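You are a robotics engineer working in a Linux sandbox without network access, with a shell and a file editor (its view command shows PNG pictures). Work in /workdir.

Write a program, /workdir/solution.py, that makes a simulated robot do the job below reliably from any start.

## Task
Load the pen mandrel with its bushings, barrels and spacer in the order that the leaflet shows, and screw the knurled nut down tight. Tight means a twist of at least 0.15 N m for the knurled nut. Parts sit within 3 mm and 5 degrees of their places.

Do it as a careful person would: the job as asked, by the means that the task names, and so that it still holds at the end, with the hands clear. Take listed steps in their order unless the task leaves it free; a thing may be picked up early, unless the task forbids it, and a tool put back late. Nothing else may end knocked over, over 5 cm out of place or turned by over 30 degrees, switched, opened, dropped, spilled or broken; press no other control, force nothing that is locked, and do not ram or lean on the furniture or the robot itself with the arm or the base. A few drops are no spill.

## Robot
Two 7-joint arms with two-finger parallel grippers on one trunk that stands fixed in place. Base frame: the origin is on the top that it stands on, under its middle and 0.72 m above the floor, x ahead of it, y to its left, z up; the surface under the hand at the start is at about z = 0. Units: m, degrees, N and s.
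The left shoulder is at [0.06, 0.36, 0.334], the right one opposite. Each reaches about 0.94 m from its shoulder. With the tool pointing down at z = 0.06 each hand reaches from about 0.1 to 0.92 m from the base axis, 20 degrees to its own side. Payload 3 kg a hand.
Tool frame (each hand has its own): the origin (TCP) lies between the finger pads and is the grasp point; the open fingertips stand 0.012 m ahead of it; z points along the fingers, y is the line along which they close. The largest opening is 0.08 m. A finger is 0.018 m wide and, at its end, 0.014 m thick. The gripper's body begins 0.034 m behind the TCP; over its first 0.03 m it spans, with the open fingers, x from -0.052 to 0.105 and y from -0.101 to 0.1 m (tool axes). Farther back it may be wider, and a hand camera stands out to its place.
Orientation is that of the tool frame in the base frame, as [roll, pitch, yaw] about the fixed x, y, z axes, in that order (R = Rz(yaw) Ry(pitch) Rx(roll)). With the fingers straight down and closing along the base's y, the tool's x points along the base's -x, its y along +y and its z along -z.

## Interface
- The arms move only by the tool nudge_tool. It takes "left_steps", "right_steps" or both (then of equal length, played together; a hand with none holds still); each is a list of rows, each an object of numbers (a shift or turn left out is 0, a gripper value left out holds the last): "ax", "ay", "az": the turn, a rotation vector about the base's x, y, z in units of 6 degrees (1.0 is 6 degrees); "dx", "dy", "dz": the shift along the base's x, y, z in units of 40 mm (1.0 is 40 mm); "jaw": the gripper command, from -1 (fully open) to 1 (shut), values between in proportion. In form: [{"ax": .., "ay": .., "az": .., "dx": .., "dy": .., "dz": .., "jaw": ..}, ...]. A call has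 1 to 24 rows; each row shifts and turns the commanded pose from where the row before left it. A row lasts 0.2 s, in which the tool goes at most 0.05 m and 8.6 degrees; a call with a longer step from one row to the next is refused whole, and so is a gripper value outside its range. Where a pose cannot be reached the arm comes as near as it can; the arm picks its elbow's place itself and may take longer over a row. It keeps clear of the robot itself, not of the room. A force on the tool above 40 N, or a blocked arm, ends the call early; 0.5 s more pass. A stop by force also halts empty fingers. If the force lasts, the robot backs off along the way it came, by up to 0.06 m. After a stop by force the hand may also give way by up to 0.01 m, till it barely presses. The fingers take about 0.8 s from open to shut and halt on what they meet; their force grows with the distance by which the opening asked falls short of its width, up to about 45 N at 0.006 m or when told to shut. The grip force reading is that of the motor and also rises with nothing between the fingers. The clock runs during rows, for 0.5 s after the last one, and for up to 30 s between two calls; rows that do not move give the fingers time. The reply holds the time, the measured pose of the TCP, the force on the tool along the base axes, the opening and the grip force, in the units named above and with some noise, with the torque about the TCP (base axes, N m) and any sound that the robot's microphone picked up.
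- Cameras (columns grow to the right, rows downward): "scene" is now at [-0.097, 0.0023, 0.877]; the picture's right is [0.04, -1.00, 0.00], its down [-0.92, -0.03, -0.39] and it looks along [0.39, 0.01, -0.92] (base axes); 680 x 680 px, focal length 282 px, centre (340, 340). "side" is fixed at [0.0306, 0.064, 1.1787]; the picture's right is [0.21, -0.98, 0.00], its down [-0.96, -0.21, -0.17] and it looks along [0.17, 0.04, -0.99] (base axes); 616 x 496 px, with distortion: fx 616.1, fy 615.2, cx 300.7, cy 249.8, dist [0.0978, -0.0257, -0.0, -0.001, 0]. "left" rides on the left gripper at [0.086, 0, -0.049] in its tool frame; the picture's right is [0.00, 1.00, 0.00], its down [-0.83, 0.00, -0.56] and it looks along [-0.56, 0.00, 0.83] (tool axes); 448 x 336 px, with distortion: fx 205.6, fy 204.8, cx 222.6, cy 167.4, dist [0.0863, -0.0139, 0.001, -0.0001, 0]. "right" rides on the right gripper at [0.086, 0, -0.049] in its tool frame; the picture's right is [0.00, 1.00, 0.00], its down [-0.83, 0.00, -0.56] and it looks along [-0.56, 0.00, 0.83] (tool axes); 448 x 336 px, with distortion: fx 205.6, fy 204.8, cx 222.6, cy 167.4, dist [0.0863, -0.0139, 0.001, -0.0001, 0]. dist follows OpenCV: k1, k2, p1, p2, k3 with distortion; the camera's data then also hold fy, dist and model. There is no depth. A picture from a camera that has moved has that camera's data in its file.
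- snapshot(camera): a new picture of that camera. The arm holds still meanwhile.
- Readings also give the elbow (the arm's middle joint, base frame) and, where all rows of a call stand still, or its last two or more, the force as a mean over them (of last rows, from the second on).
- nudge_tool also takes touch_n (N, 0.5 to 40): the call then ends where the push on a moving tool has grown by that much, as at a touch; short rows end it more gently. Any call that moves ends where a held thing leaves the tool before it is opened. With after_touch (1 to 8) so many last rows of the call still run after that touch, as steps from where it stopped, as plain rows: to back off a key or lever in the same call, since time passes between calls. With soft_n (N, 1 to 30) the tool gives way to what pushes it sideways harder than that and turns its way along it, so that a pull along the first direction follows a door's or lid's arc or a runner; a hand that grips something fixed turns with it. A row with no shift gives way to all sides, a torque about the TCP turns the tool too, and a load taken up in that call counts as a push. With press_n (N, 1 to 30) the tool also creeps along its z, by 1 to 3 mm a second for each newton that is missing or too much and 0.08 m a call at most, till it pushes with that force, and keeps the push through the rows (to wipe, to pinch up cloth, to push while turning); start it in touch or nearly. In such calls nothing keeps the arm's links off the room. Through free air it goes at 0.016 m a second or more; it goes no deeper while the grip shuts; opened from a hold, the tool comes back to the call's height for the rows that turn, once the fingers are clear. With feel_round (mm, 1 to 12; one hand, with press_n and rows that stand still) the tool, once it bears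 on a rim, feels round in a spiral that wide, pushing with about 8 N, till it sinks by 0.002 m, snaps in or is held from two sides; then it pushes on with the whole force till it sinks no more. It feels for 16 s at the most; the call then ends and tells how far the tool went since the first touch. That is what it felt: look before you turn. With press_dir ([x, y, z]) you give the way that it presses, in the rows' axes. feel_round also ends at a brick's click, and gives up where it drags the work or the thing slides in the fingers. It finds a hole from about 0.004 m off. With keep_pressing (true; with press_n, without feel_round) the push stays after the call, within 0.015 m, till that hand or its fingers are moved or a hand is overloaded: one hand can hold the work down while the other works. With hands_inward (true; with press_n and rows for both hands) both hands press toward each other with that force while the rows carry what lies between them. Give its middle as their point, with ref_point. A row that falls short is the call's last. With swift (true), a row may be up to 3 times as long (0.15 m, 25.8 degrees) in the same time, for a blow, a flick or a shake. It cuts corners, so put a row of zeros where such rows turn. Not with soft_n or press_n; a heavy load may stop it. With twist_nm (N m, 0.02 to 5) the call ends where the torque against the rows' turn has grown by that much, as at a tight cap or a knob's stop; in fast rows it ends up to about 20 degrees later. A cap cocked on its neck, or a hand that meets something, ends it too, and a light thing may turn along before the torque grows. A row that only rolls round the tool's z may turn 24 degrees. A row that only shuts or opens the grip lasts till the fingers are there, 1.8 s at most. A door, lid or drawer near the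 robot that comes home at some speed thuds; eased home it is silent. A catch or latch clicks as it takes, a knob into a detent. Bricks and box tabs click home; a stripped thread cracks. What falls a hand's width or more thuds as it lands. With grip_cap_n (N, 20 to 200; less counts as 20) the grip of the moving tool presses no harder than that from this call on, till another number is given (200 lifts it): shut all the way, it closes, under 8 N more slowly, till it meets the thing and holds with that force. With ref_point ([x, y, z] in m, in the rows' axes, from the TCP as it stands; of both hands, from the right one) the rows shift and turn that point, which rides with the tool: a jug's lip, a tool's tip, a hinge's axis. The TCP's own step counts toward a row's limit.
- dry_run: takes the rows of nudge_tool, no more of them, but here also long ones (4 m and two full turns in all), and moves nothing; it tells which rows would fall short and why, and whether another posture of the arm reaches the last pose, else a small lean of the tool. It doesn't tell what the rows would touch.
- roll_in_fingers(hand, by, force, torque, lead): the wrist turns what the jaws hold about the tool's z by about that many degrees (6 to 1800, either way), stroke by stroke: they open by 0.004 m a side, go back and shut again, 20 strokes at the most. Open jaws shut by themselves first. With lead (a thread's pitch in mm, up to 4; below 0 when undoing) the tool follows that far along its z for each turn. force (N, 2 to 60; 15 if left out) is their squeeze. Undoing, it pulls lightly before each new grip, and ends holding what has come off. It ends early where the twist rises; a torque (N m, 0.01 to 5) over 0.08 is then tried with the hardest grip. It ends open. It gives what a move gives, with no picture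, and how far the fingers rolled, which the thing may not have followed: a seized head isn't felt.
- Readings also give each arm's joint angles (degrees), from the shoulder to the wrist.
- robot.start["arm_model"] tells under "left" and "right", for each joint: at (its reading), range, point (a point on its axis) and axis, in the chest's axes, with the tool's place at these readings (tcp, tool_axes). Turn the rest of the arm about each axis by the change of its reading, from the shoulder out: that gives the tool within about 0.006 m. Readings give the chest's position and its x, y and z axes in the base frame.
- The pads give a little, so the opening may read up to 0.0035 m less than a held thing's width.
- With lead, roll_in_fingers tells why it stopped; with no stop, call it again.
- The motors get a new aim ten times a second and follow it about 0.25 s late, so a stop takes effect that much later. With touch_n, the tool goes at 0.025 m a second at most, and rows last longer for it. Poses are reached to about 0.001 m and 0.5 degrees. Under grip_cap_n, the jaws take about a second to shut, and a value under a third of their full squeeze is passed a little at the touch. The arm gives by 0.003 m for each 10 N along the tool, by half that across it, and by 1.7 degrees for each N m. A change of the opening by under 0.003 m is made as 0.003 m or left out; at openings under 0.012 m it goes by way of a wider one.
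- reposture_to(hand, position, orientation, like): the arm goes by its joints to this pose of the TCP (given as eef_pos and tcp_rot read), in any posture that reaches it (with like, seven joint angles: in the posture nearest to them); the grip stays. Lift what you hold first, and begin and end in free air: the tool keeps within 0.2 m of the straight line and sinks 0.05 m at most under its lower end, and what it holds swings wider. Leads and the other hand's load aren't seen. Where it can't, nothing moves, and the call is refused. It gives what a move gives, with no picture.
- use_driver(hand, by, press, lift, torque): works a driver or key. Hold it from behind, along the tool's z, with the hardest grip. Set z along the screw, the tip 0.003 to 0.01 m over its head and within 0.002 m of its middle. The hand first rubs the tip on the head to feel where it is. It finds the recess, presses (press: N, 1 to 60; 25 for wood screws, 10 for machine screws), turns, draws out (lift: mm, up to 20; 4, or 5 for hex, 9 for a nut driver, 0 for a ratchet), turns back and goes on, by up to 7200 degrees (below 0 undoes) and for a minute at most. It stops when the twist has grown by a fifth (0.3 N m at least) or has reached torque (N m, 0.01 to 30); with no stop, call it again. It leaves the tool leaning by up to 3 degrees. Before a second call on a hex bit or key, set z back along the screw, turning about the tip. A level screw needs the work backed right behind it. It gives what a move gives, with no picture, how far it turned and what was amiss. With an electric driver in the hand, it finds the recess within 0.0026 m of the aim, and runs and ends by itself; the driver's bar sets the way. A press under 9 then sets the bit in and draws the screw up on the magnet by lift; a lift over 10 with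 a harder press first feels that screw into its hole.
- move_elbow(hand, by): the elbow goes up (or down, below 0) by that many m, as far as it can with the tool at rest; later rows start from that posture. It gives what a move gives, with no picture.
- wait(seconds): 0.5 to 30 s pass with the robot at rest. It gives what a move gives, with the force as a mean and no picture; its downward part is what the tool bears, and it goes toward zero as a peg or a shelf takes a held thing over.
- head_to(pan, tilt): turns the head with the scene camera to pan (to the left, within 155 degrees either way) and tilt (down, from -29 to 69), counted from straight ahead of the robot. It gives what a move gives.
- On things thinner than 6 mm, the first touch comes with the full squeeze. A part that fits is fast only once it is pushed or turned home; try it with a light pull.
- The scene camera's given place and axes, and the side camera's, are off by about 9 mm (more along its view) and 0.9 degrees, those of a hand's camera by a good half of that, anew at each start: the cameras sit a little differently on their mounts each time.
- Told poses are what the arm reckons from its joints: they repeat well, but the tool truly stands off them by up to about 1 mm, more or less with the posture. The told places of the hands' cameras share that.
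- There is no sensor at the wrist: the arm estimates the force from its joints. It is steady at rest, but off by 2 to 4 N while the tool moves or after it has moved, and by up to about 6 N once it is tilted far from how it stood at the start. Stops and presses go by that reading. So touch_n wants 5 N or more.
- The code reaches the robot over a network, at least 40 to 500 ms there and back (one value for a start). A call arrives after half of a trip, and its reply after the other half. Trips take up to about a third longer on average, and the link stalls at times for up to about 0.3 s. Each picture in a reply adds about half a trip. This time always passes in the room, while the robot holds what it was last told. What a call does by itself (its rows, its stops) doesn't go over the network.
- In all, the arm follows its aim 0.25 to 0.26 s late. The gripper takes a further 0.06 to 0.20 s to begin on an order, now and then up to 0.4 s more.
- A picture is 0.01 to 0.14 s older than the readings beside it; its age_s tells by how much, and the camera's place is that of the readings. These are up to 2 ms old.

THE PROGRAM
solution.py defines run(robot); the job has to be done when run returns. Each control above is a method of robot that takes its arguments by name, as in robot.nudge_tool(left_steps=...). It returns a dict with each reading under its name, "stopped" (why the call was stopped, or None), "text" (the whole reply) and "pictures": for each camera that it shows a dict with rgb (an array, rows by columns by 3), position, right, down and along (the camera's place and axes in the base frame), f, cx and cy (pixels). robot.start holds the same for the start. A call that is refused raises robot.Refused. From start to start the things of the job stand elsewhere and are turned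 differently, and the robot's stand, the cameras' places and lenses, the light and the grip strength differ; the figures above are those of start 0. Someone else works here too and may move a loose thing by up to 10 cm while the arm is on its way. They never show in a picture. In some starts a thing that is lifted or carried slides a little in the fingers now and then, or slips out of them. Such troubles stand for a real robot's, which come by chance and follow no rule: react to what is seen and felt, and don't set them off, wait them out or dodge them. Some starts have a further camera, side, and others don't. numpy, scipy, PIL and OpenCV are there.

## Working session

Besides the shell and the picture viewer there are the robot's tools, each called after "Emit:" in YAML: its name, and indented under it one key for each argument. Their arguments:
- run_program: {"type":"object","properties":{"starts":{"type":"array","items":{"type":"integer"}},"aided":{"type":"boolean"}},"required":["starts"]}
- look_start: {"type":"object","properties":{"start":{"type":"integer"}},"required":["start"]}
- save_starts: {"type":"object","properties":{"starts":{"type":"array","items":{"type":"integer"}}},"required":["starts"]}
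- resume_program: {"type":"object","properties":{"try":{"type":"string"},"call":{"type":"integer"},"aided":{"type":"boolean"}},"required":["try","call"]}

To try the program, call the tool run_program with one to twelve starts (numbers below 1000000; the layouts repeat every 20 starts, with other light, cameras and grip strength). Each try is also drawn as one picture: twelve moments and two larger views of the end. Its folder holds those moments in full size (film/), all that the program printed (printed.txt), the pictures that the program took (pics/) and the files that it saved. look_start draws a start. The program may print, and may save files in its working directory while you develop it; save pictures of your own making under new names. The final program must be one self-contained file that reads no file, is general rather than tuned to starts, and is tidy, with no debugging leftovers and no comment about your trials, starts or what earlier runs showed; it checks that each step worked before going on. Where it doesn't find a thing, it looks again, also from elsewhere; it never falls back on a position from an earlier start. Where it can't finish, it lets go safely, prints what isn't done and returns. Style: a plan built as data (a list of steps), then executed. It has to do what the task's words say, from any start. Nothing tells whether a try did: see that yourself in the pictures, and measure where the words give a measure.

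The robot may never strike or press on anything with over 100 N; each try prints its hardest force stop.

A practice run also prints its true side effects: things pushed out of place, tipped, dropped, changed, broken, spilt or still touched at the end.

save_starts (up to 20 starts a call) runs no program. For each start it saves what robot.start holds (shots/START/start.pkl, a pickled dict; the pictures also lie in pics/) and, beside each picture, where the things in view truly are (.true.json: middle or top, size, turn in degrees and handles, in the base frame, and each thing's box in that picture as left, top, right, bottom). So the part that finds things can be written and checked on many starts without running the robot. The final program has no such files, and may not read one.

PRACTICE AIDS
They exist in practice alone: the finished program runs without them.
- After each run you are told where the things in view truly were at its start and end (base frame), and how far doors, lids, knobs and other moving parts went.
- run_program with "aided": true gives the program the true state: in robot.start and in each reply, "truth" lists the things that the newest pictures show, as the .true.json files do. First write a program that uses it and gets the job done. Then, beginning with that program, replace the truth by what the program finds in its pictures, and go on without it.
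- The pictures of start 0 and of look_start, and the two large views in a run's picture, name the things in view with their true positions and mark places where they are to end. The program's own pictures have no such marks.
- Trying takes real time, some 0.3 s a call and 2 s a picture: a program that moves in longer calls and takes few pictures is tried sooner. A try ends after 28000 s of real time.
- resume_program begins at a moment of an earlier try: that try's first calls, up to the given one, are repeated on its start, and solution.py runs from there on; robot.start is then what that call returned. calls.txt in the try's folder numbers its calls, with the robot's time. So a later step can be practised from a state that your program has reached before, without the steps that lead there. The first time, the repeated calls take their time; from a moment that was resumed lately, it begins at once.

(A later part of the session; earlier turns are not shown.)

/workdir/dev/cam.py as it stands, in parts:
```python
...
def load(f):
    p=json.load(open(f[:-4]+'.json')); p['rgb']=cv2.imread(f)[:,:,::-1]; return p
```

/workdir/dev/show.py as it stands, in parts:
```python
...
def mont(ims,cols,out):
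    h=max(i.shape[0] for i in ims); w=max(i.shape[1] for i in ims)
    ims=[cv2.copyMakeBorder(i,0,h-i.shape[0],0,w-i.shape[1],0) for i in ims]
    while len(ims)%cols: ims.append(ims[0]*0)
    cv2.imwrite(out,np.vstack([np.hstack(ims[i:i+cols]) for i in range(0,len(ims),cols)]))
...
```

```bash
cd /workdir; cat dev/base.py; cat dev/cam.py; cat dev/cal2.py; cat dev/findbase.py; cat dev/feas.py; cat dev/show.py
```

```text
import pickle, time
import numpy as np, cv2
from scipy.spatial.transform import Rotation as Rot

def pose_of(r,h):
    return np.array(r[h+'_eef_pos'],float), Rot.from_euler('xyz',r[h+'_tcp_rot'],degrees=True).as_matrix()
def down(yaw=0,tilt=0):
    # tool x points along -x at yaw 0; tilt>0 turns the camera toward straight down
    return (Rot.from_euler('z',yaw,degrees=True)*Rot.from_euler('y',180+tilt,degrees=True)).as_matrix()
class B:
    def __init__(s,robot):
        s.r=robot; s.last=robot.start; s.n=0; s.log=[]
    def rows(s,h,p,R,step=0.04,turn=8.0,jaw=None):
        p0,R0=pose_of(s.last,h)
        d=np.array(p)-p0; w=np.degrees(Rot.from_matrix(R@R0.T).as_rotvec())
        n=max(1,int(np.ceil(max(np.linalg.norm(d)/step,np.linalg.norm(w)/turn))))
        row=dict(zip(['dx','dy','dz','ax','ay','az'],map(float,list(d/n/0.04)+list(w/n/6))))
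        if jaw is not None: row['jaw']=jaw
        return [row]*n
    def go(s,h,p,R,step=0.04,turn=8.0,jaw=None,**kw):
        rows=s.rows(h,p,R,step,turn,jaw)
        for i in range(0,len(rows),24):
            s.last=s.r.nudge_tool(**{h+'_steps':rows[i:i+24]},**kw)
            if s.last['stopped']: break
        p1,R1=pose_of(s.last,h)
        print('go',h,np.round(p,4),'err mm',np.round((p1-p)*1e3,1),'deg',np.round(np.degrees(Rot.from_matrix(R1@R.T).as_rotvec()),2),s.last['stopped'],s.last[h+'_joint angles'],s.last[h+'_contact_force'],list(s.last.get('pictures',{})),s.last['clock'])
        return s.last
    def snap(s,cam,tag=''):
        r=s.r.snapshot(camera=cam); 
        s.log.append((tag,cam,r)); 
        return r
    def save(s):
        pickle.dump(s.log,open('log.pkl','wb'))
    def raw(s,h,rows,tag='',**kw):
        s.last=s.r.nudge_tool(**{h+'_steps':rows},**kw); r=s.last
        extra=[l for l in r['text'].split('\n') if not l.startswith(('left_','right_','chest','head','clock','left joints','right joints'))]
        print(tag,np.round(np.array(r[h+'_eef_pos'])*1e3,1).tolist(),r[h+'_tcp_rot'],'F',r[h+'_contact_force'],'T',r[h+'_torque'],'w',r[h+'_gripper_width'],r[h+'_finger_force'],r['clock'],extra)
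        return r
    def q(s,h,p,R,**kw):
        import io,contextlib
        with contextlib.redirect_stdout(io.StringIO()): return s.go(h,p,R,**kw)
    def fine(s,h,p,R,n=4,tol=.00015):
        for i in range(n):
            e=np.array(p)-pose_of(s.last,h)[0]
            if np.linalg.norm(e[:2])<tol and abs(e[2])<.0005: break
            s.raw(h,s.rows(h,p,R,step=.02)+[{}],' fine')
import numpy as np, cv2, json, glob
from scipy.spatial.transform import Rotation as Rot
from scipy.optimize import least_squares
from scipy.ndimage import map_coordinates, gaussian_filter
class View:
    def __init__(s,pic,mount=np.zeros(6)):
        s.pic=pic; s.rgb=pic['rgb'].astype(np.float32)
        s.R0=Rot.from_matrix(np.array([pic['right'],pic['down'],pic['along']]).T).as_matrix(); s.p0=np.array(pic['position'],float)
        s.K=np.array([[pic['f'],0,pic['cx']],[0,pic.get('fy',pic['f']),pic['cy']],[0,0,1.]]); s.dist=np.array(pic.get('dist',np.zeros(5)),float)
        s.set(mount)
    def set(s,m):
        s.p=s.p0+s.R0@m[:3]; s.R=s.R0@Rot.from_rotvec(m[3:6]).as_matrix(); return s
    def project(s,P):
        q=(np.asarray(P)-s.p)@s.R; z=np.maximum(q[...,2],1e-3); x=q[...,0]/z; y=q[...,1]/z
        k1,k2,p1,p2,k3=s.dist; r2=np.minimum(x*x+y*y,3.); g=1+r2*(k1+r2*(k2+r2*k3))
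        return np.stack([s.K[0,0]*(x*g+2*p1*x*y+p2*(r2+2*x*x))+s.K[0,2], s.K[1,1]*(y*g+p1*(r2+2*y*y)+2*p2*x*y)+s.K[1,2]],-1)
    def ray(s,uv):
        n=cv2.undistortPoints(np.array(uv,float).reshape(-1,1,2),s.K,s.dist).reshape(-1,2)
        return np.c_[n,np.ones(len(n))]@s.R.T
    def on(s,uv,z):
        d=s.ray(uv); return s.p+d*((z-s.p[2])/d[:,2:3])
    def sample(s,uv):
        return np.stack([map_coordinates(s.rgb[...,c],[uv[...,1],uv[...,0]],order=1,mode='nearest') for c in range(3)],-1)
    def ortho(s,c,z,half,res):
        g=np.arange(-half,half+res/2,res); X,Y=np.meshgrid(c[0]+g,c[1]+g,indexing='ij')
        return s.sample(s.project(np.stack([X,Y,X*0+z],-1)))
def load(f):
    p=json.load(open(f[:-4]+'.json')); p['rgb']=cv2.imread(f)[:,:,::-1]; return p
import sys,pickle; sys.path.insert(0,'dev')
from cam import *
from scipy.ndimage import gaussian_filter1d, uniform_filter1d
from show import mont
np.set_printoptions(precision=2,suppress=True,linewidth=170)
Rn=Rot.from_euler('zyx',[90,-34.22,0],degrees=True).as_matrix(); pn=np.array([.086,0,-.049])
fs=sorted(f for f in glob.glob('runs/003_start0/pics/*.png') if '000_' not in f)
def snap_edges(v,P,T,reach,chan=None,signed=False):
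    uv=v.project(P); t=v.project(P+1e-4*T)-uv; t/=np.linalg.norm(t,axis=1)[:,None]; n=np.c_[t[:,1],-t[:,0]]
    s=np.arange(-reach,reach+.01,.25); pr=v.sample(uv[:,None]+s[None,:,None]*n[:,None])
    pr=uniform_filter1d(pr,3,axis=0,mode='nearest')
    g=gaussian_filter1d(pr,2.5,axis=1,order=1,mode='nearest')
    g=np.linalg.norm(g,axis=2) if chan is None else abs(g@chan)
    i=np.clip(g.argmax(1),1,len(s)-2); k=np.arange(len(i)); a,b,c=g[k,i-1],g[k,i],g[k,i+1]
    off=s[i]+.25*np.clip(.5*(a-c)/np.minimum(a-2*b+c,-1e-9),-1,1)
    ok=(uv>3).all(1)&(uv[:,0]<444)&(uv[:,1]<332)&(abs(off)<reach-.3)
    return uv+off[:,None]*n,n,b*ok
ez=np.array([0,0,1.]); t=np.linspace(0,1,12)[:,None]
def seg(a,b): a=np.array(a);b=np.array(b); return a+(b-a)*t,(b-a)/np.linalg.norm(b-a)+0*t
def model(x,g,v):
    c=np.r_[x[6:8],0]; a=x[8]; hx,hy,hz=g[:3]; ex=np.array([np.cos(a),np.sin(a),0]); ey=np.array([-ex[1],ex[0],0]); out=[]
    for nrm,h,tan,l in [(ex,hx,ey,hy),(-ex,hx,-ey,hy),(ey,hy,-ex,hx),(-ey,hy,ex,hx)]:
        out.append((*seg(c+nrm*h-tan*l*.85+ez*hz,c+nrm*h+tan*l*.85+ez*hz),(v.p-c)@nrm-h))
    Rt=v.R0@Rn.T; pt=v.p0-Rt@pn; xf,xb,zt,zb,t1,t2=g[3:9]
    for s in (1,-1):
        w=v.w/2+(g[9] if v.w==0 else 0)
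        for a,b in [((xf,w+.002,zt),(xf,w+.007,zt)),((xf,w+t1,.010),(xf,w+t1,-.004)),((.006,w+t2,zb),(-.007,w+t2,zb)),((xb,w+.002,zb),(xb,w+.006,zb))]:
            out.append((*seg(pt+Rt@(np.array(a)*[1,s,1]),pt+Rt@(np.array(b)*[1,s,1])),-1))
    return out
H=('right','left'); V={h:[View(load(f)) for f in fs if h in f] for h in H}
for h in H:
    for v in V[h]: v.w=.08
    V[h][-1].w=0
for f,w in (('004',.04),('006',.04),('030',.04),('075',.0122),('125',.0316),('127',.0316)):
    v=View(load(f'runs/004_start0/pics/{f}_right.png')); v.w=w; v.only=True; V['right'].append(v)
for v in V['right']: v.p0=v.p0-np.array([.0006,-.0018,0])
X={h:np.r_[np.load(f'dev/mount0_{h}.npy'),.2505,.149,0] for h in H}
g0=np.array([.038,.0555,.02,.0088,-.0088,.012,-.0065,.0095,.008,0]); g=g0.copy()
for reach in (6,6,4,3,2,2):
    obs=[]
    for hi,h in enumerate(H):
      for vi,v in enumerate(V[h]):
        v.set(X[h])
        for k,(P,T,side) in enumerate(model(X[h],g,v)):
            if (k<4 and hasattr(v,'only')) or 0<side<.05 or (side>0 and reach>3) or (k>=4 and v.w==0 and k%4 in (1,2) and reach>4): continue
            q,n,w=snap_edges(v,P,T,reach if k>3 else min(reach,3),np.array([1,-1,0]) if k<4 and side<0 else None); obs.append((h,vi,k,q,n,w>.3))
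    def res(z,full=False):
        XX={'right':z[:9],'left':z[9:18]}; gg=z[18:]
        M={h:[model(XX[h],gg,v.set(XX[h])) for v in V[h]] for h in H}
        r=[((V[h][vi].project(M[h][vi][k][0])-q)*n).sum(1)*w*(1 if k<4 or full else .5) for h,vi,k,q,n,w in obs]
        if full: return r
        return np.r_[np.concatenate(r),(gg-g0)/np.array([2,2,2,.01,3,3,3,3,3,3])*300,z[3:6]*30,z[12:15]*30]
    z=least_squares(res,np.r_[X['right'],X['left'],g],loss='soft_l1',f_scale=.3,x_scale=1e-3).x
    X={'right':z[:9],'left':z[9:18]}; g=z[18:]
print('g',g*1e3)
r=res(z,True)
for h in H:
    x=X[h]; print(h,'mount mm',x[:3]*1e3,'deg',np.degrees(x[3:6]),'base',x[6:8]*1e3,np.degrees(x[8]).round(2)); np.save(f'dev/mount1_{h}.npy',x)
    for vi in range(9,len(V[h])): print(vi,' '.join('%d:%.2f'%(o[2],np.median(a)) for o,a in zip(obs,r) if o[:2]==(h,vi)))
import sys,pickle; sys.path.insert(0,'dev')
from cam import *
from show import mont
ims=[]
out={}
for s in range(20):
    d=pickle.load(open(f'shots/{s}/start.pkl','rb')); v=View(d['pictures']['scene'])
    res=.003; c=np.array([.25,.05]); half=.45
    o=v.ortho(c,.02,half,res); L=np.log(o+8); red=L[...,0]-L[...,1]; red-=np.median(red[100:220,80:220])
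    m=np.clip(red/.4,0,1).astype(np.float32)
    g=np.arange(-30,31)*res; X,Y=np.meshgrid(g,g,indexing='ij'); best=(-9,)
    for a in np.radians(np.arange(-90,90,3)):
        u=X*np.cos(a)+Y*np.sin(a); w=-X*np.sin(a)+Y*np.cos(a); e=np.maximum(abs(u)-.0375,abs(w)-.055)
        k=(e<-.003)/(e<-.003).sum()-((e>.005)&(e<.02))/((e>.005)&(e<.02)).sum()
        sc=cv2.filter2D(m,-1,k.astype(np.float32)); i=np.unravel_index(sc.argmax(),sc.shape)
        if sc[i]>best[0]: best=(sc[i],c-half+np.array(i)*res,np.degrees(a))
    t=json.load(open(f'shots/{s}/pics/000_scene.true.json'))['things'][:7]
    p=best[1]; out[s]=(p,best[2])
    print(s,np.round(best[0],2),p.round(3),round(best[2]),'rL %.2f rR %.2f'%(np.hypot(p[0]-.06,p[1]-.36),np.hypot(p[0]-.06,p[1]+.36)),'dist',[int(1e3*np.hypot(*(np.array(x['centre'][:2])-p))) for x in t])
pickle.dump(out,open('dev/bases.pkl','wb'))
d=pickle.load(open(f'shots/19/start.pkl','rb'));d3=pickle.load(open(f'shots/3/start.pkl','rb'));d13=pickle.load(open(f'shots/13/start.pkl','rb'))
mont([x['pictures']['side']['rgb'][:,:,::-1].copy() for x in (d,d3,d13)],3,'dev/m0.png')
import sys,pickle,json,time
exec(open('src/00_head.py').read()+open('src/10_geom.py').read())
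np.set_printoptions(precision=3,suppress=True,linewidth=170)
order=[0,1,2,3,4,5,6]; K=[STEEL,WALNUT,BRASS,MAPLE,STEEL,SPACER,NUT]
for s in map(int,sys.argv[1:]):
    d=pickle.load(open(f'shots/{s}/start.pkl','rb')); T=json.load(open(f'shots/{s}/pics/000_scene.true.json'))['things']
    M=np.array({4:[.2,.1],5:[.2,.1],1:[.2,0],3:[.2,0],14:[.2,0],15:[.2,-.05]}.get(s,[.25,.15]))
    C={h:Chain(d['arm_model'][h],np.array(d['chest position'])) for h in ('left','right')}
    park={'left':np.array([.36,.48,.38,20,0]),'right':np.array([.36,-.48,.38,-20,0])}; Q={}
    for h in C:
        Q[h]=C[h].track(np.array([50,-40,-55,145,-30,75,0.]),np.tile(park[h],(6,1)))[0][-1]
    if s==0: print(Q)
    L=[x for x in T if 'leaflet' in x['name']]; L=L[0] if L else dict(centre=[.594,.052 if s==0 else .26,0],yaw=-93)
    Rl=turn(UP,L['yaw']+90); edge=np.r_[L['centre'][:2],0]-Rl[:,0]*.0965; Rf=Rl@turn([0,1,0],27)
    fixed=CAMERA_POST+WALL_AND_SHELF+C['left'].stand()+C['right'].stand()+[box(edge+Rf@[.03,0,.1485],[.06,.42,.297],Rf,.005),box([*M,.009],FOOT),capsule([*M,0],[*M,.185],.004)]
    out=[]; top=COLLAR_TOP; st=[]; t0=time.time()
    for i in order:
        k=K[i]; p=T[i]['centre']
        obs=fixed+[box(T[j]['centre'],[K[j].width]*2+[K[j].height],turn(UP,T[j]['yaw'])) for j in order[i+1:]]+st
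        st=st+[box([*M,top+k.height/2],[k.width,k.width,k.height])]; top+=k.height
        res={}
        for h,o in (('left','right'),('right','left')):
            c=C[h]; az=np.degrees(np.arctan2(p[1]-c.shoulder[1],p[0]-c.shoulder[0]))
            yaws=T[i]['yaw']+np.arange(-360,540,90) if k.square else np.arange(-360,360,15.)
            yaws=yaws[abs(yaws-az)<205]; tilts=np.array([0,10,20,30,40,-10,-20,-30,-40])
            Y,Tl=[a.ravel() for a in np.meshgrid(yaws,tilts)]
            z=np.maximum(k.height-.010,.012*np.cos(np.radians(Tl))+.009*abs(np.sin(np.radians(Tl)))+.0015)
            G=np.c_[p[0]+0*Y,p[1]+0*Y,z,Y,Tl]; H=backed_off(G,TRAVEL_HEIGHT)
            r=find_reaches(c,Q[h],park[h],G,H,-.15*abs(Tl)-3*(Tl!=0)-.01*abs(Y-az),k.width+.013,obs+C[o].body(Q[o]))
            res[h]='%d@%d'%(r[0].clearance*1e3,r[0].pose[4]) if r else '-'
        out.append(f"{res['left']}/{res['right']}")
    print(s,' | '.join(out),'%.1fs'%(time.time()-t0),flush=True)
import sys,glob,cv2,numpy as np
def mont(ims,cols,out):
    h=max(i.shape[0] for i in ims); w=max(i.shape[1] for i in ims)
    ims=[cv2.copyMakeBorder(i,0,h-i.shape[0],0,w-i.shape[1],0) for i in ims]
    while len(ims)%cols: ims.append(ims[0]*0)
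    cv2.imwrite(out,np.vstack([np.hstack(ims[i:i+cols]) for i in range(0,len(ims),cols)]))
if __name__=='__main__':
    ims=[]
    for f in sys.argv[2:]:
        im=cv2.imread(f); cv2.putText(im,f.split('/')[-1][:-4],(5,18),0,.6,(0,0,255),2); ims.append(im)
    mont(ims,int(sys.argv[1]),'dev/m0.png')
```

```bash
cd /workdir; cat dev/e4.py; cat shots/0/pics/000_scene.true.json | head -c 3000; echo; python -c "
import pickle
d=pickle.load(open('shots/0/start.pkl','rb'));print(d.keys());print(d['text'][:1500]);print({k:(v if k!='rgb' else v.shape) for k,v in d['pictures']['right'].items()})"; cat dev/leaf.py
```

```text
def run(robot):
    b=B(robot); M=np.array([.25,.15,0])
    h='left'
    for yaw in (-25,65,155):
        b.q(h,[.42,.42,.28],down(yaw)); b.snap('side',dict(b.last))
    b.q(h,[.40,.5,.36],down(25))
    h='right'; R=down(70)
    b.q(h,M+[0,0,.3],R,jaw=0.)
    # lower the body on to the rod's top at several places (tool x, y) to map its underside
    for x,y in [(-.052,0),(-.045,0),(-.036,0),(-.028,0),(-.02,0),(-.045,.03),(-.045,.06),(-.036,.06),(-.028,.06),(-.02,.06),(-.028,.09),(-.02,.09),(0,.09),(0,.1),(0,.108),(.03,0),(.04,0),(.06,0),(.085,0),(.1,0),(.085,.02),(.036,.06),(.028,.06)]:
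        T=M-R@np.array([x,y,0])
        b.q(h,T+[0,0,.21],R); b.q(h,T+[0,0,.165],R)
        r=robot.nudge_tool(right_steps=b.rows(h,T+[0,0,.085],R,step=.004),touch_n=6); b.last=r
        print('probe',x,y,'behind TCP %.1f'%((.188-r['right_eef_pos'][2])*1e3),bool(r['stopped']))
        b.raw(h,[{'dz':(.21-r['right_eef_pos'][2])/.16}]*4) if 0 else b.q(h,T+[0,0,.21],R)
    b.q(h,M+[0,0,.28],R)
    r=robot.move_elbow(hand=h,by=-.05); print(r['right_joint angles'],r['right_elbow'],r['clock'],r['stopped'])
    r=robot.move_elbow(hand=h,by=.2); print(r['right_joint angles'],r['right_elbow'],r['clock'],r['stopped'])
    q=np.array(r['right_joint angles'])+[-30,15,50,0,-20,0,20]
    r=robot.reposture_to(hand=h,position=r['right_eef_pos'],orientation=r['right_tcp_rot'],like=q.tolist()); print(q,r['text'])
    b.save()
{"time_s": 0.0, "things": [{"name": "steel bushing", "centre": [0.161, 0.152, 0.007], "size": [0.013, 0.013, 0.014], "yaw": -148.0, "tilt": 0, "foot_top_z": [0.0, 0.014]}, {"name": "long walnut barrel", "centre": [0.128, -0.167, 0.027], "size": [0.021, 0.021, 0.053], "yaw": 45.0, "tilt": 0, "foot_top_z": [0.0, 0.053], "box": [388, 380, 400, 394]}, {"name": "brass bushing", "centre": [0.317, 0.338, 0.006], "size": [0.016, 0.016, 0.012], "yaw": -6.0, "tilt": 0, "foot_top_z": [0.0, 0.012]}, {"name": "short maple barrel", "centre": [0.124, 0.26, 0.021], "size": [0.021, 0.021, 0.041], "yaw": -130.0, "tilt": 0, "foot_top_z": [0.0, 0.041], "box": [250, 380, 262, 392]}, {"name": "steel bushing", "centre": [0.334, 0.101, 0.007], "size": [0.013, 0.013, 0.014], "yaw": -31.0, "tilt": 0, "foot_top_z": [0.0, 0.014]}, {"name": "mandrel spacer", "centre": [0.325, -0.069, 0.006], "size": [0.017, 0.017, 0.012], "yaw": 131.0, "tilt": 0, "foot_top_z": [0.0, 0.012]}, {"name": "knurled nut",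 "centre": [0.174, -0.065, 0.007], "size": [0.024, 0.024, 0.014], "yaw": -161.0, "tilt": 0, "foot_top_z": [0.0, 0.014], "box": [356, 370, 364, 378]}, {"name": "ash turning square", "centre": [0.655, -0.07, 0.62], "size": [0.04, 0.14, 0.04], "yaw": -85.0, "tilt": 0, "foot_top_z": [0.6, 0.64], "box": [369, 11, 401, 73]}]}
dict_keys(['stopped', 'text', 'clock', 'left_eef_pos', 'left_tcp_rot', 'left_contact_force', 'left_torque', 'left_gripper_width', 'left_finger_force', 'left_joint angles', 'left_elbow', 'right_eef_pos', 'right_tcp_rot', 'right_contact_force', 'right_torque', 'right_gripper_width', 'right_finger_force', 'right_joint angles', 'right_elbow', 'chest position', 'chest axes', 'head pan, tilt', 'pictures', 'arm_model'])
clock: 0.0
left_eef_pos: [0.4388, 0.4897, 0.3738]
left_tcp_rot: [180.0, 0.0, 179.9]
left_contact_force: [0.0, 0.0, 0.0]
left_torque: [0.0, 0.0, 0.0]
left_gripper_width: 0.08
left_finger_force: 0.0
left_joint angles: [-16.9, -27.7, -1.8, 140.3, -0.9, 67.4, -18.2]
left_elbow: [-0.0122, 0.3409, 0.6518]
right_eef_pos: [0.452, -0.36, 0.3899]
right_tcp_rot: [-179.9, 0.1, -179.9]
right_contact_force: [0.0, 0.0, 0.0]
right_torque: [0.0, 0.0, 0.0]
right_gripper_width: 0.08
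right_finger_force: 0.0
right_joint angles: [0.7, -29.8, -0.6, 139.6, -0.4, 70.1, 0.3]
right_elbow: [-0.0249, -0.3619, 0.6491]
chest position: [-0.0001, 0.0, 0.3339]
chest axes: [[1.0, 0.0, 0.0], [0.0, 1.0, 0.0], [0.0, 0.0, 1.0]]
head pan, tilt: [2.0, 67.1]
{'position': array([ 0.3665, -0.3618,  0.4387]), 'right': array([-5.0e-04,  1.0e+00, -2.1e-03]), 'down': array([0.8255, 0.0015, 0.5643]), 'along': array([ 0.5644, -0.0014, -0.8255]), 'f': 205.6, 'cx': 222.6, 'cy': 167.4, 'fy': 204.8, 'dist': array([ 0.0863, -0.0139,  0.001 , -0.0001,  0.    ]), 'model': 'radial', 'age_s': 0.036, 'rgb': (336, 448, 3)}
import pickle, cv2, numpy as np, json
def proj(c,P):
    d=np.atleast_2d(P)-c['position']
    x=d@c['right']/(d@c['along']); y=d@c['down']/(d@c['along'])
    if 'dist' in c:
        k1,k2,p1,p2,k3=c['dist']; r2=x*x+y*y; g=1+k1*r2+k2*r2*r2+k3*r2**3
        x,y=x*g+2*p1*x*y+p2*(r2+2*x*x), y*g+p1*(r2+2*y*y)+2*p2*x*y
    return np.c_[c['f']*x+c['cx'],c.get('fy',c['f'])*y+c['cy']]
ims=[]
for s in range(20):
    d=pickle.load(open(f'shots/{s}/start.pkl','rb'))
    t=json.load(open(f'shots/{s}/pics/000_scene.true.json'))
    L=[x for x in t['things'] if 'leaflet' in x['name']]
    print(s,L, d['pictures']['side']['position'], d['pictures']['side']['f'])
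    if L and 'box' in L[0]:
        b=L[0]['box']; im=d['pictures']['scene']['rgb'][b[1]:b[3],b[0]:b[2]]
        im=cv2.resize(im,(500,400),interpolation=cv2.INTER_CUBIC);cv2.putText(im,str(s),(5,25),0,1,(255,0,0),2); ims.append(im)
while len(ims)%4: ims.append(ims[0]*0)
cv2.imwrite('dev/m0.png',np.vstack([np.hstack(ims[i:i+4]) for i in range(0,len(ims),4)])[:,:,::-1])
```

View /workdir/start0/pics/000_scene.png

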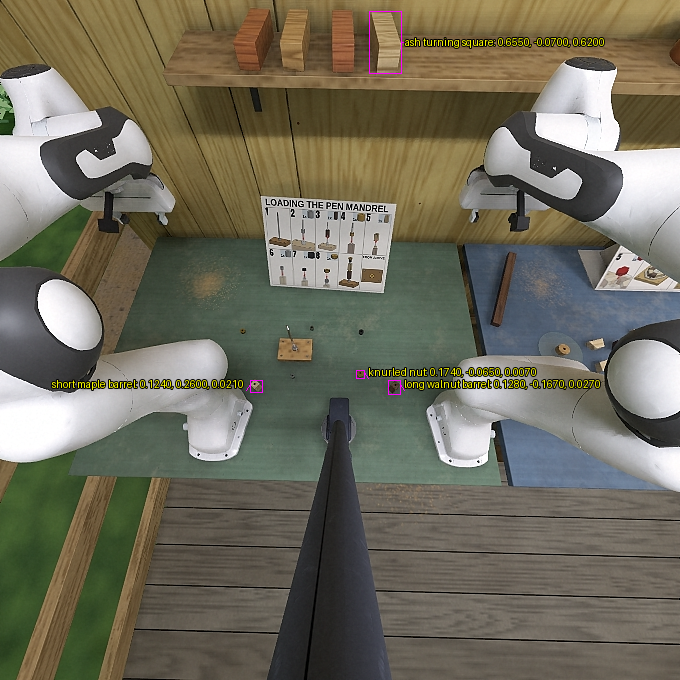

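Emit:
save_starts:
  starts: [20,21,22,23,24,25,26,27,28,29,30,31,32,33,34,35,36,37,38,39]

```text
shots/20: start.pkl, pics/000_scene.true.json, pics/000_right.true.json, pics/000_left.true.json, pics/000_side.true.json
shots/21: start.pkl, pics/000_scene.true.json, pics/000_right.true.json, pics/000_left.true.json, pics/000_side.true.json
shots/22: start.pkl, pics/000_scene.true.json, pics/000_right.true.json, pics/000_left.true.json, pics/000_side.true.json
shots/23: start.pkl, pics/000_scene.true.json, pics/000_right.true.json, pics/000_left.true.json, pics/000_side.true.json
shots/24: start.pkl, pics/000_scene.true.json, pics/000_right.true.json, pics/000_left.true.json, pics/000_side.true.json
shots/25: start.pkl, pics/000_scene.true.json, pics/000_right.true.json, pics/000_left.true.json, pics/000_side.true.json
shots/26: start.pkl, pics/000_scene.true.json, pics/000_right.true.json, pics/000_left.true.json, pics/000_side.true.json
shots/27: start.pkl, pics/000_scene.true.json, pics/000_right.true.json, pics/000_left.true.json, pics/000_side.true.json
shots/28: start.pkl, pics/000_scene.true.json, pics/000_right.true.json, pics/000_left.true.json, pics/000_side.true.json
shots/29: start.pkl, pics/000_scene.true.json, pics/000_right.true.json, pics/000_left.true.json, pics/000_side.true.json
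shots/30: start.pkl, pics/000_scene.true.json, pics/000_right.true.json, pics/000_left.true.json, pics/000_side.true.json
shots/31: start.pkl, pics/000_scene.true.json, pics/000_right.true.json, pics/000_left.true.json, pics/000_side.true.json
shots/32: start.pkl, pics/000_scene.true.json, pics/000_right.true.json, pics/000_left.true.json, pics/000_side.true.json
shots/33: start.pkl, pics/000_scene.true.json, pics/000_right.true.json, pics/000_left.true.json, pics/000_side.true.json
shots/34: start.pkl, pics/000_scene.true.json, pics/000_right.true.json, pics/000_left.true.json, pics/000_side.true.json
shots/35: start.pkl, pics/000_scene.true.json, pics/000_right.true.json, pics/000_left.true.json, pics/000_side.true.json
shots/36: start.pkl, pics/000_scene.true.json, pics/000_right.true.json, pics/000_left.true.json, pics/000_side.true.json
shots/37: start.pkl, pics/000_scene.true.json, pics/000_right.true.json, pics/000_left.true.json, pics/000_side.true.json
shots/38: start.pkl, pics/000_scene.true.json, pics/000_right.true.json, pics/000_left.true.json, pics/000_side.true.json
shots/39: start.pkl, pics/000_scene.true.json, pics/000_right.true.json, pics/000_left.true.json, pics/000_side.true.json
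```

```bash
cd /workdir; cat > dev/t1.py <<'E'
import pickle,json,cv2,numpy as np,sys
sys.path.insert(0,'dev')
from show import mont
ims=[]
for s in range(20,40):
    d=pickle.load(open(f'shots/{s}/start.pkl','rb')); T=json.load(open(f'shots/{s}/pics/000_scene.true.json'))['things']
    T0=json.load(open(f'shots/{s-20}/pics/000_scene.true.json'))['things']
    print(s,list(d['pictures']),[t['centre'][:2] for t in T[:7]], 'same' if [t['centre'] for t in T[:7]]==[t['centre'] for t in T0[:7]] else 'DIFF', d['head pan, tilt'],d['pictures']['right']['f'],d['pictures']['scene']['f'],d['left_eef_pos'],d['right_eef_pos'])
    im=d['pictures']['scene']['rgb'][150:500,150:530,::-1].copy(); cv2.putText(im,str(s),(5,25),0,1,(0,0,255),2); ims.append(im)
mont(ims,5,'dev/m0.png')
E
python dev/t1.py
```

```text
20 ['scene', 'right', 'left', 'side'] [[0.161, 0.152], [0.128, -0.167], [0.317, 0.338], [0.124, 0.26], [0.334, 0.101], [0.325, -0.069], [0.174, -0.065]] same [13.6, 62.5] 205.6 345.7 [0.3781, 0.5558, 0.3998] [0.4519, -0.3597, 0.3892]
21 ['scene', 'right', 'left', 'side'] [[0.221, 0.095], [0.252, -0.184], [0.207, -0.113], [0.149, 0.195], [0.322, -0.18], [0.144, -0.18], [0.305, -0.219]] same [-9.0, 69.4] 205.6 292.6 [0.4047, 0.0697, 0.3939] [0.462, -0.3488, 0.4243]
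22 ['scene', 'right', 'left', 'side'] [[0.319, 0.095], [0.142, -0.105], [0.349, 0.156], [0.2, 0.159], [0.405, 0.046], [0.261, -0.019], [0.195, 0.065]] same [6.5, 67.3] 205.6 266.6 [0.4586, 0.3945, 0.3965] [0.4808, -0.064, 0.4056]
23 ['scene', 'right', 'left', 'side'] [[0.223, 0.164], [0.12, -0.224], [0.301, 0.042], [0.15, 0.26], [0.279, -0.192], [0.465, -0.129], [0.111, -0.066]] same [5.0, 67.4] 205.6 257.7 [0.4587, 0.1578, 0.3798] [0.4264, -0.2313, 0.4739]
24 ['scene', 'right', 'left', 'side'] [[0.299, -0.01], [0.276, 0.205], [0.337, 0.074], [0.194, 0.213], [0.303, 0.169], [0.154, -0.028], [0.346, 0.006]] DIFF [0.3, 64.1] 205.6 265.7 [0.4693, 0.3677, 0.4472] [0.4679, -0.1293, 0.4706]
25 ['scene', 'right', 'left', 'side'] [[0.129, 0.038], [0.071, -0.074], [0.167, 0.192], [0.128, 0.266], [0.212, -0.09], [0.141, -0.132], [0.136, -0.034]] same [10.3, 70.5] 205.6 264.1 [0.4603, 0.361, 0.4113] [0.4519, -0.3598, 0.3888]
26 ['scene', 'right', 'left', 'side'] [[0.172, 0.079], [0.2, 0.026], [0.122, 0.177], [0.173, 0.164], [0.104, 0.101], [0.239, 0.061], [0.338, 0.077]] same [10.1, 66.8] 205.6 317.6 [0.3958, 0.5431, 0.4272] [0.4782, 0.0817, 0.4359]
27 ['scene', 'right', 'left', 'side'] [[0.374, 0.218], [0.23, 0.013], [0.364, 0.334], [0.271, 0.347], [0.26, -0.162], [0.156, 0.151], [0.362, 0.118]] same [17.5, 60.2] 205.6 288.9 [0.4247, 0.5199, 0.3905] [0.4824, -0.0485, 0.4264]
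28 ['scene', 'right', 'left', 'side'] [[0.24, 0.238], [0.175, 0.027], [0.178, 0.145], [0.345, 0.174], [0.402, 0.042], [0.189, -0.042], [0.351, -0.004]] same [19.5, 62.4] 205.6 281.6 [0.4802, 0.4916, 0.451] [0.4849, 0.008, 0.378]
29 ['scene', 'right', 'left', 'side'] [[0.206, 0.038], [0.365, 0.328], [0.325, 0.151], [0.331, 0.27], [0.192, 0.162], [0.257, 0.302], [0.416, 0.072]] same [21.8, 64.3] 205.6 343.8 [0.4015, 0.3335, 0.4133] [0.4848, -0.0084, 0.4521]
30 ['scene', 'right', 'left', 'side'] [[0.361, -0.023], [0.165, 0.144], [0.23, 0.283], [0.278, 0.336], [0.193, -0.147], [0.055, 0.097], [0.149, -0.029]] DIFF [1.8, 67.6] 205.6 257.4 [0.4449, 0.2982, 0.4341] [0.4802, -0.0688, 0.4417]
31 ['scene', 'right', 'left', 'side'] [[0.301, 0.292], [0.096, -0.125], [0.279, 0.34], [0.309, 0.381], [0.277, 0.238], [0.421, -0.038], [0.123, 0.058]] same [10.6, 63.1] 205.6 286.9 [0.423, 0.4415, 0.461] [0.4789, 0.0751, 0.4263]
32 ['scene', 'right', 'left', 'side'] [[0.358, 0.12], [0.202, 0.05], [0.341, 0.176], [0.128, 0.122], [0.347, 0.089], [0.148, 0.209], [0.427, 0.185]] same [11.5, 66.0] 205.6 264.2 [0.4213, 0.5225, 0.4161] [0.4848, 0.0237, 0.4631]
33 ['scene', 'right', 'left', 'side'] [[0.262, 0.457], [0.423, 0.139], [0.298, 0.234], [0.336, 0.155], [0.253, 0.029], [0.158, 0.008], [0.157, 0.119]] same [27.3, 61.3] 205.6 293.3 [0.4013, 0.4455, 0.3759] [0.4842, 0.0281, 0.4026]
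34 ['scene', 'right', 'left', 'side'] [[0.126, 0.022], [0.263, 0.086], [0.267, 0.212], [0.187, -0.166], [0.195, 0.122], [0.176, -0.295], [0.143, -0.108]] same [-8.5, 70.0] 205.6 328.0 [0.4931, 0.3423, 0.4576] [0.406, -0.059, 0.4477]
35 ['scene', 'right', 'left', 'side'] [[0.238, -0.156], [0.232, -0.212], [0.264, 0.018], [0.196, 0.113], [0.17, 0.063], [0.293, -0.167], [0.325, -0.302]] same [-13.4, 62.4] 205.6 296.3 [0.407, 0.0516, 0.4252] [0.447, -0.4051, 0.4073]
36 ['scene', 'right', 'left', 'side'] [[0.285, 0.24], [0.328, 0.249], [0.368, 0.076], [0.183, 0.318], [0.326, 0.109], [0.353, -0.058], [0.345, 0.155]] same [9.0, 67.9] 205.6 344.7 [0.3751, 0.4148, 0.4283] [0.4841, -0.0188, 0.4627]
37 ['scene', 'right', 'left', 'side'] [[0.181, 0.18], [0.329, 0.189], [0.359, 0.32], [0.275, 0.293], [0.152, 0.014], [0.303, -0.036], [0.192, -0.098]] same [16.5, 66.3] 205.6 345.7 [0.4106, 0.4597, 0.4171] [0.4849, -0.0137, 0.4114]
38 ['scene', 'right', 'left', 'side'] [[0.216, -0.073], [0.198, 0.026], [0.261, 0.236], [0.326, 0.358], [0.305, -0.17], [0.412, 0.157], [0.274, -0.085]] same [11.1, 59.7] 205.6 328.1 [0.4495, 0.1833, 0.4328] [0.5237, -0.1619, 0.4363]
39 ['scene', 'right', 'left', 'side'] [[0.233, 0.046], [0.21, -0.152], [0.347, 0.062], [0.148, 0.065], [0.18, 0.228], [0.251, -0.116], [0.209, -0.068]] same [14.8, 67.6] 205.6 287.7 [0.5348, 0.4383, 0.4595] [0.5186, -0.0558, 0.3712]
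```

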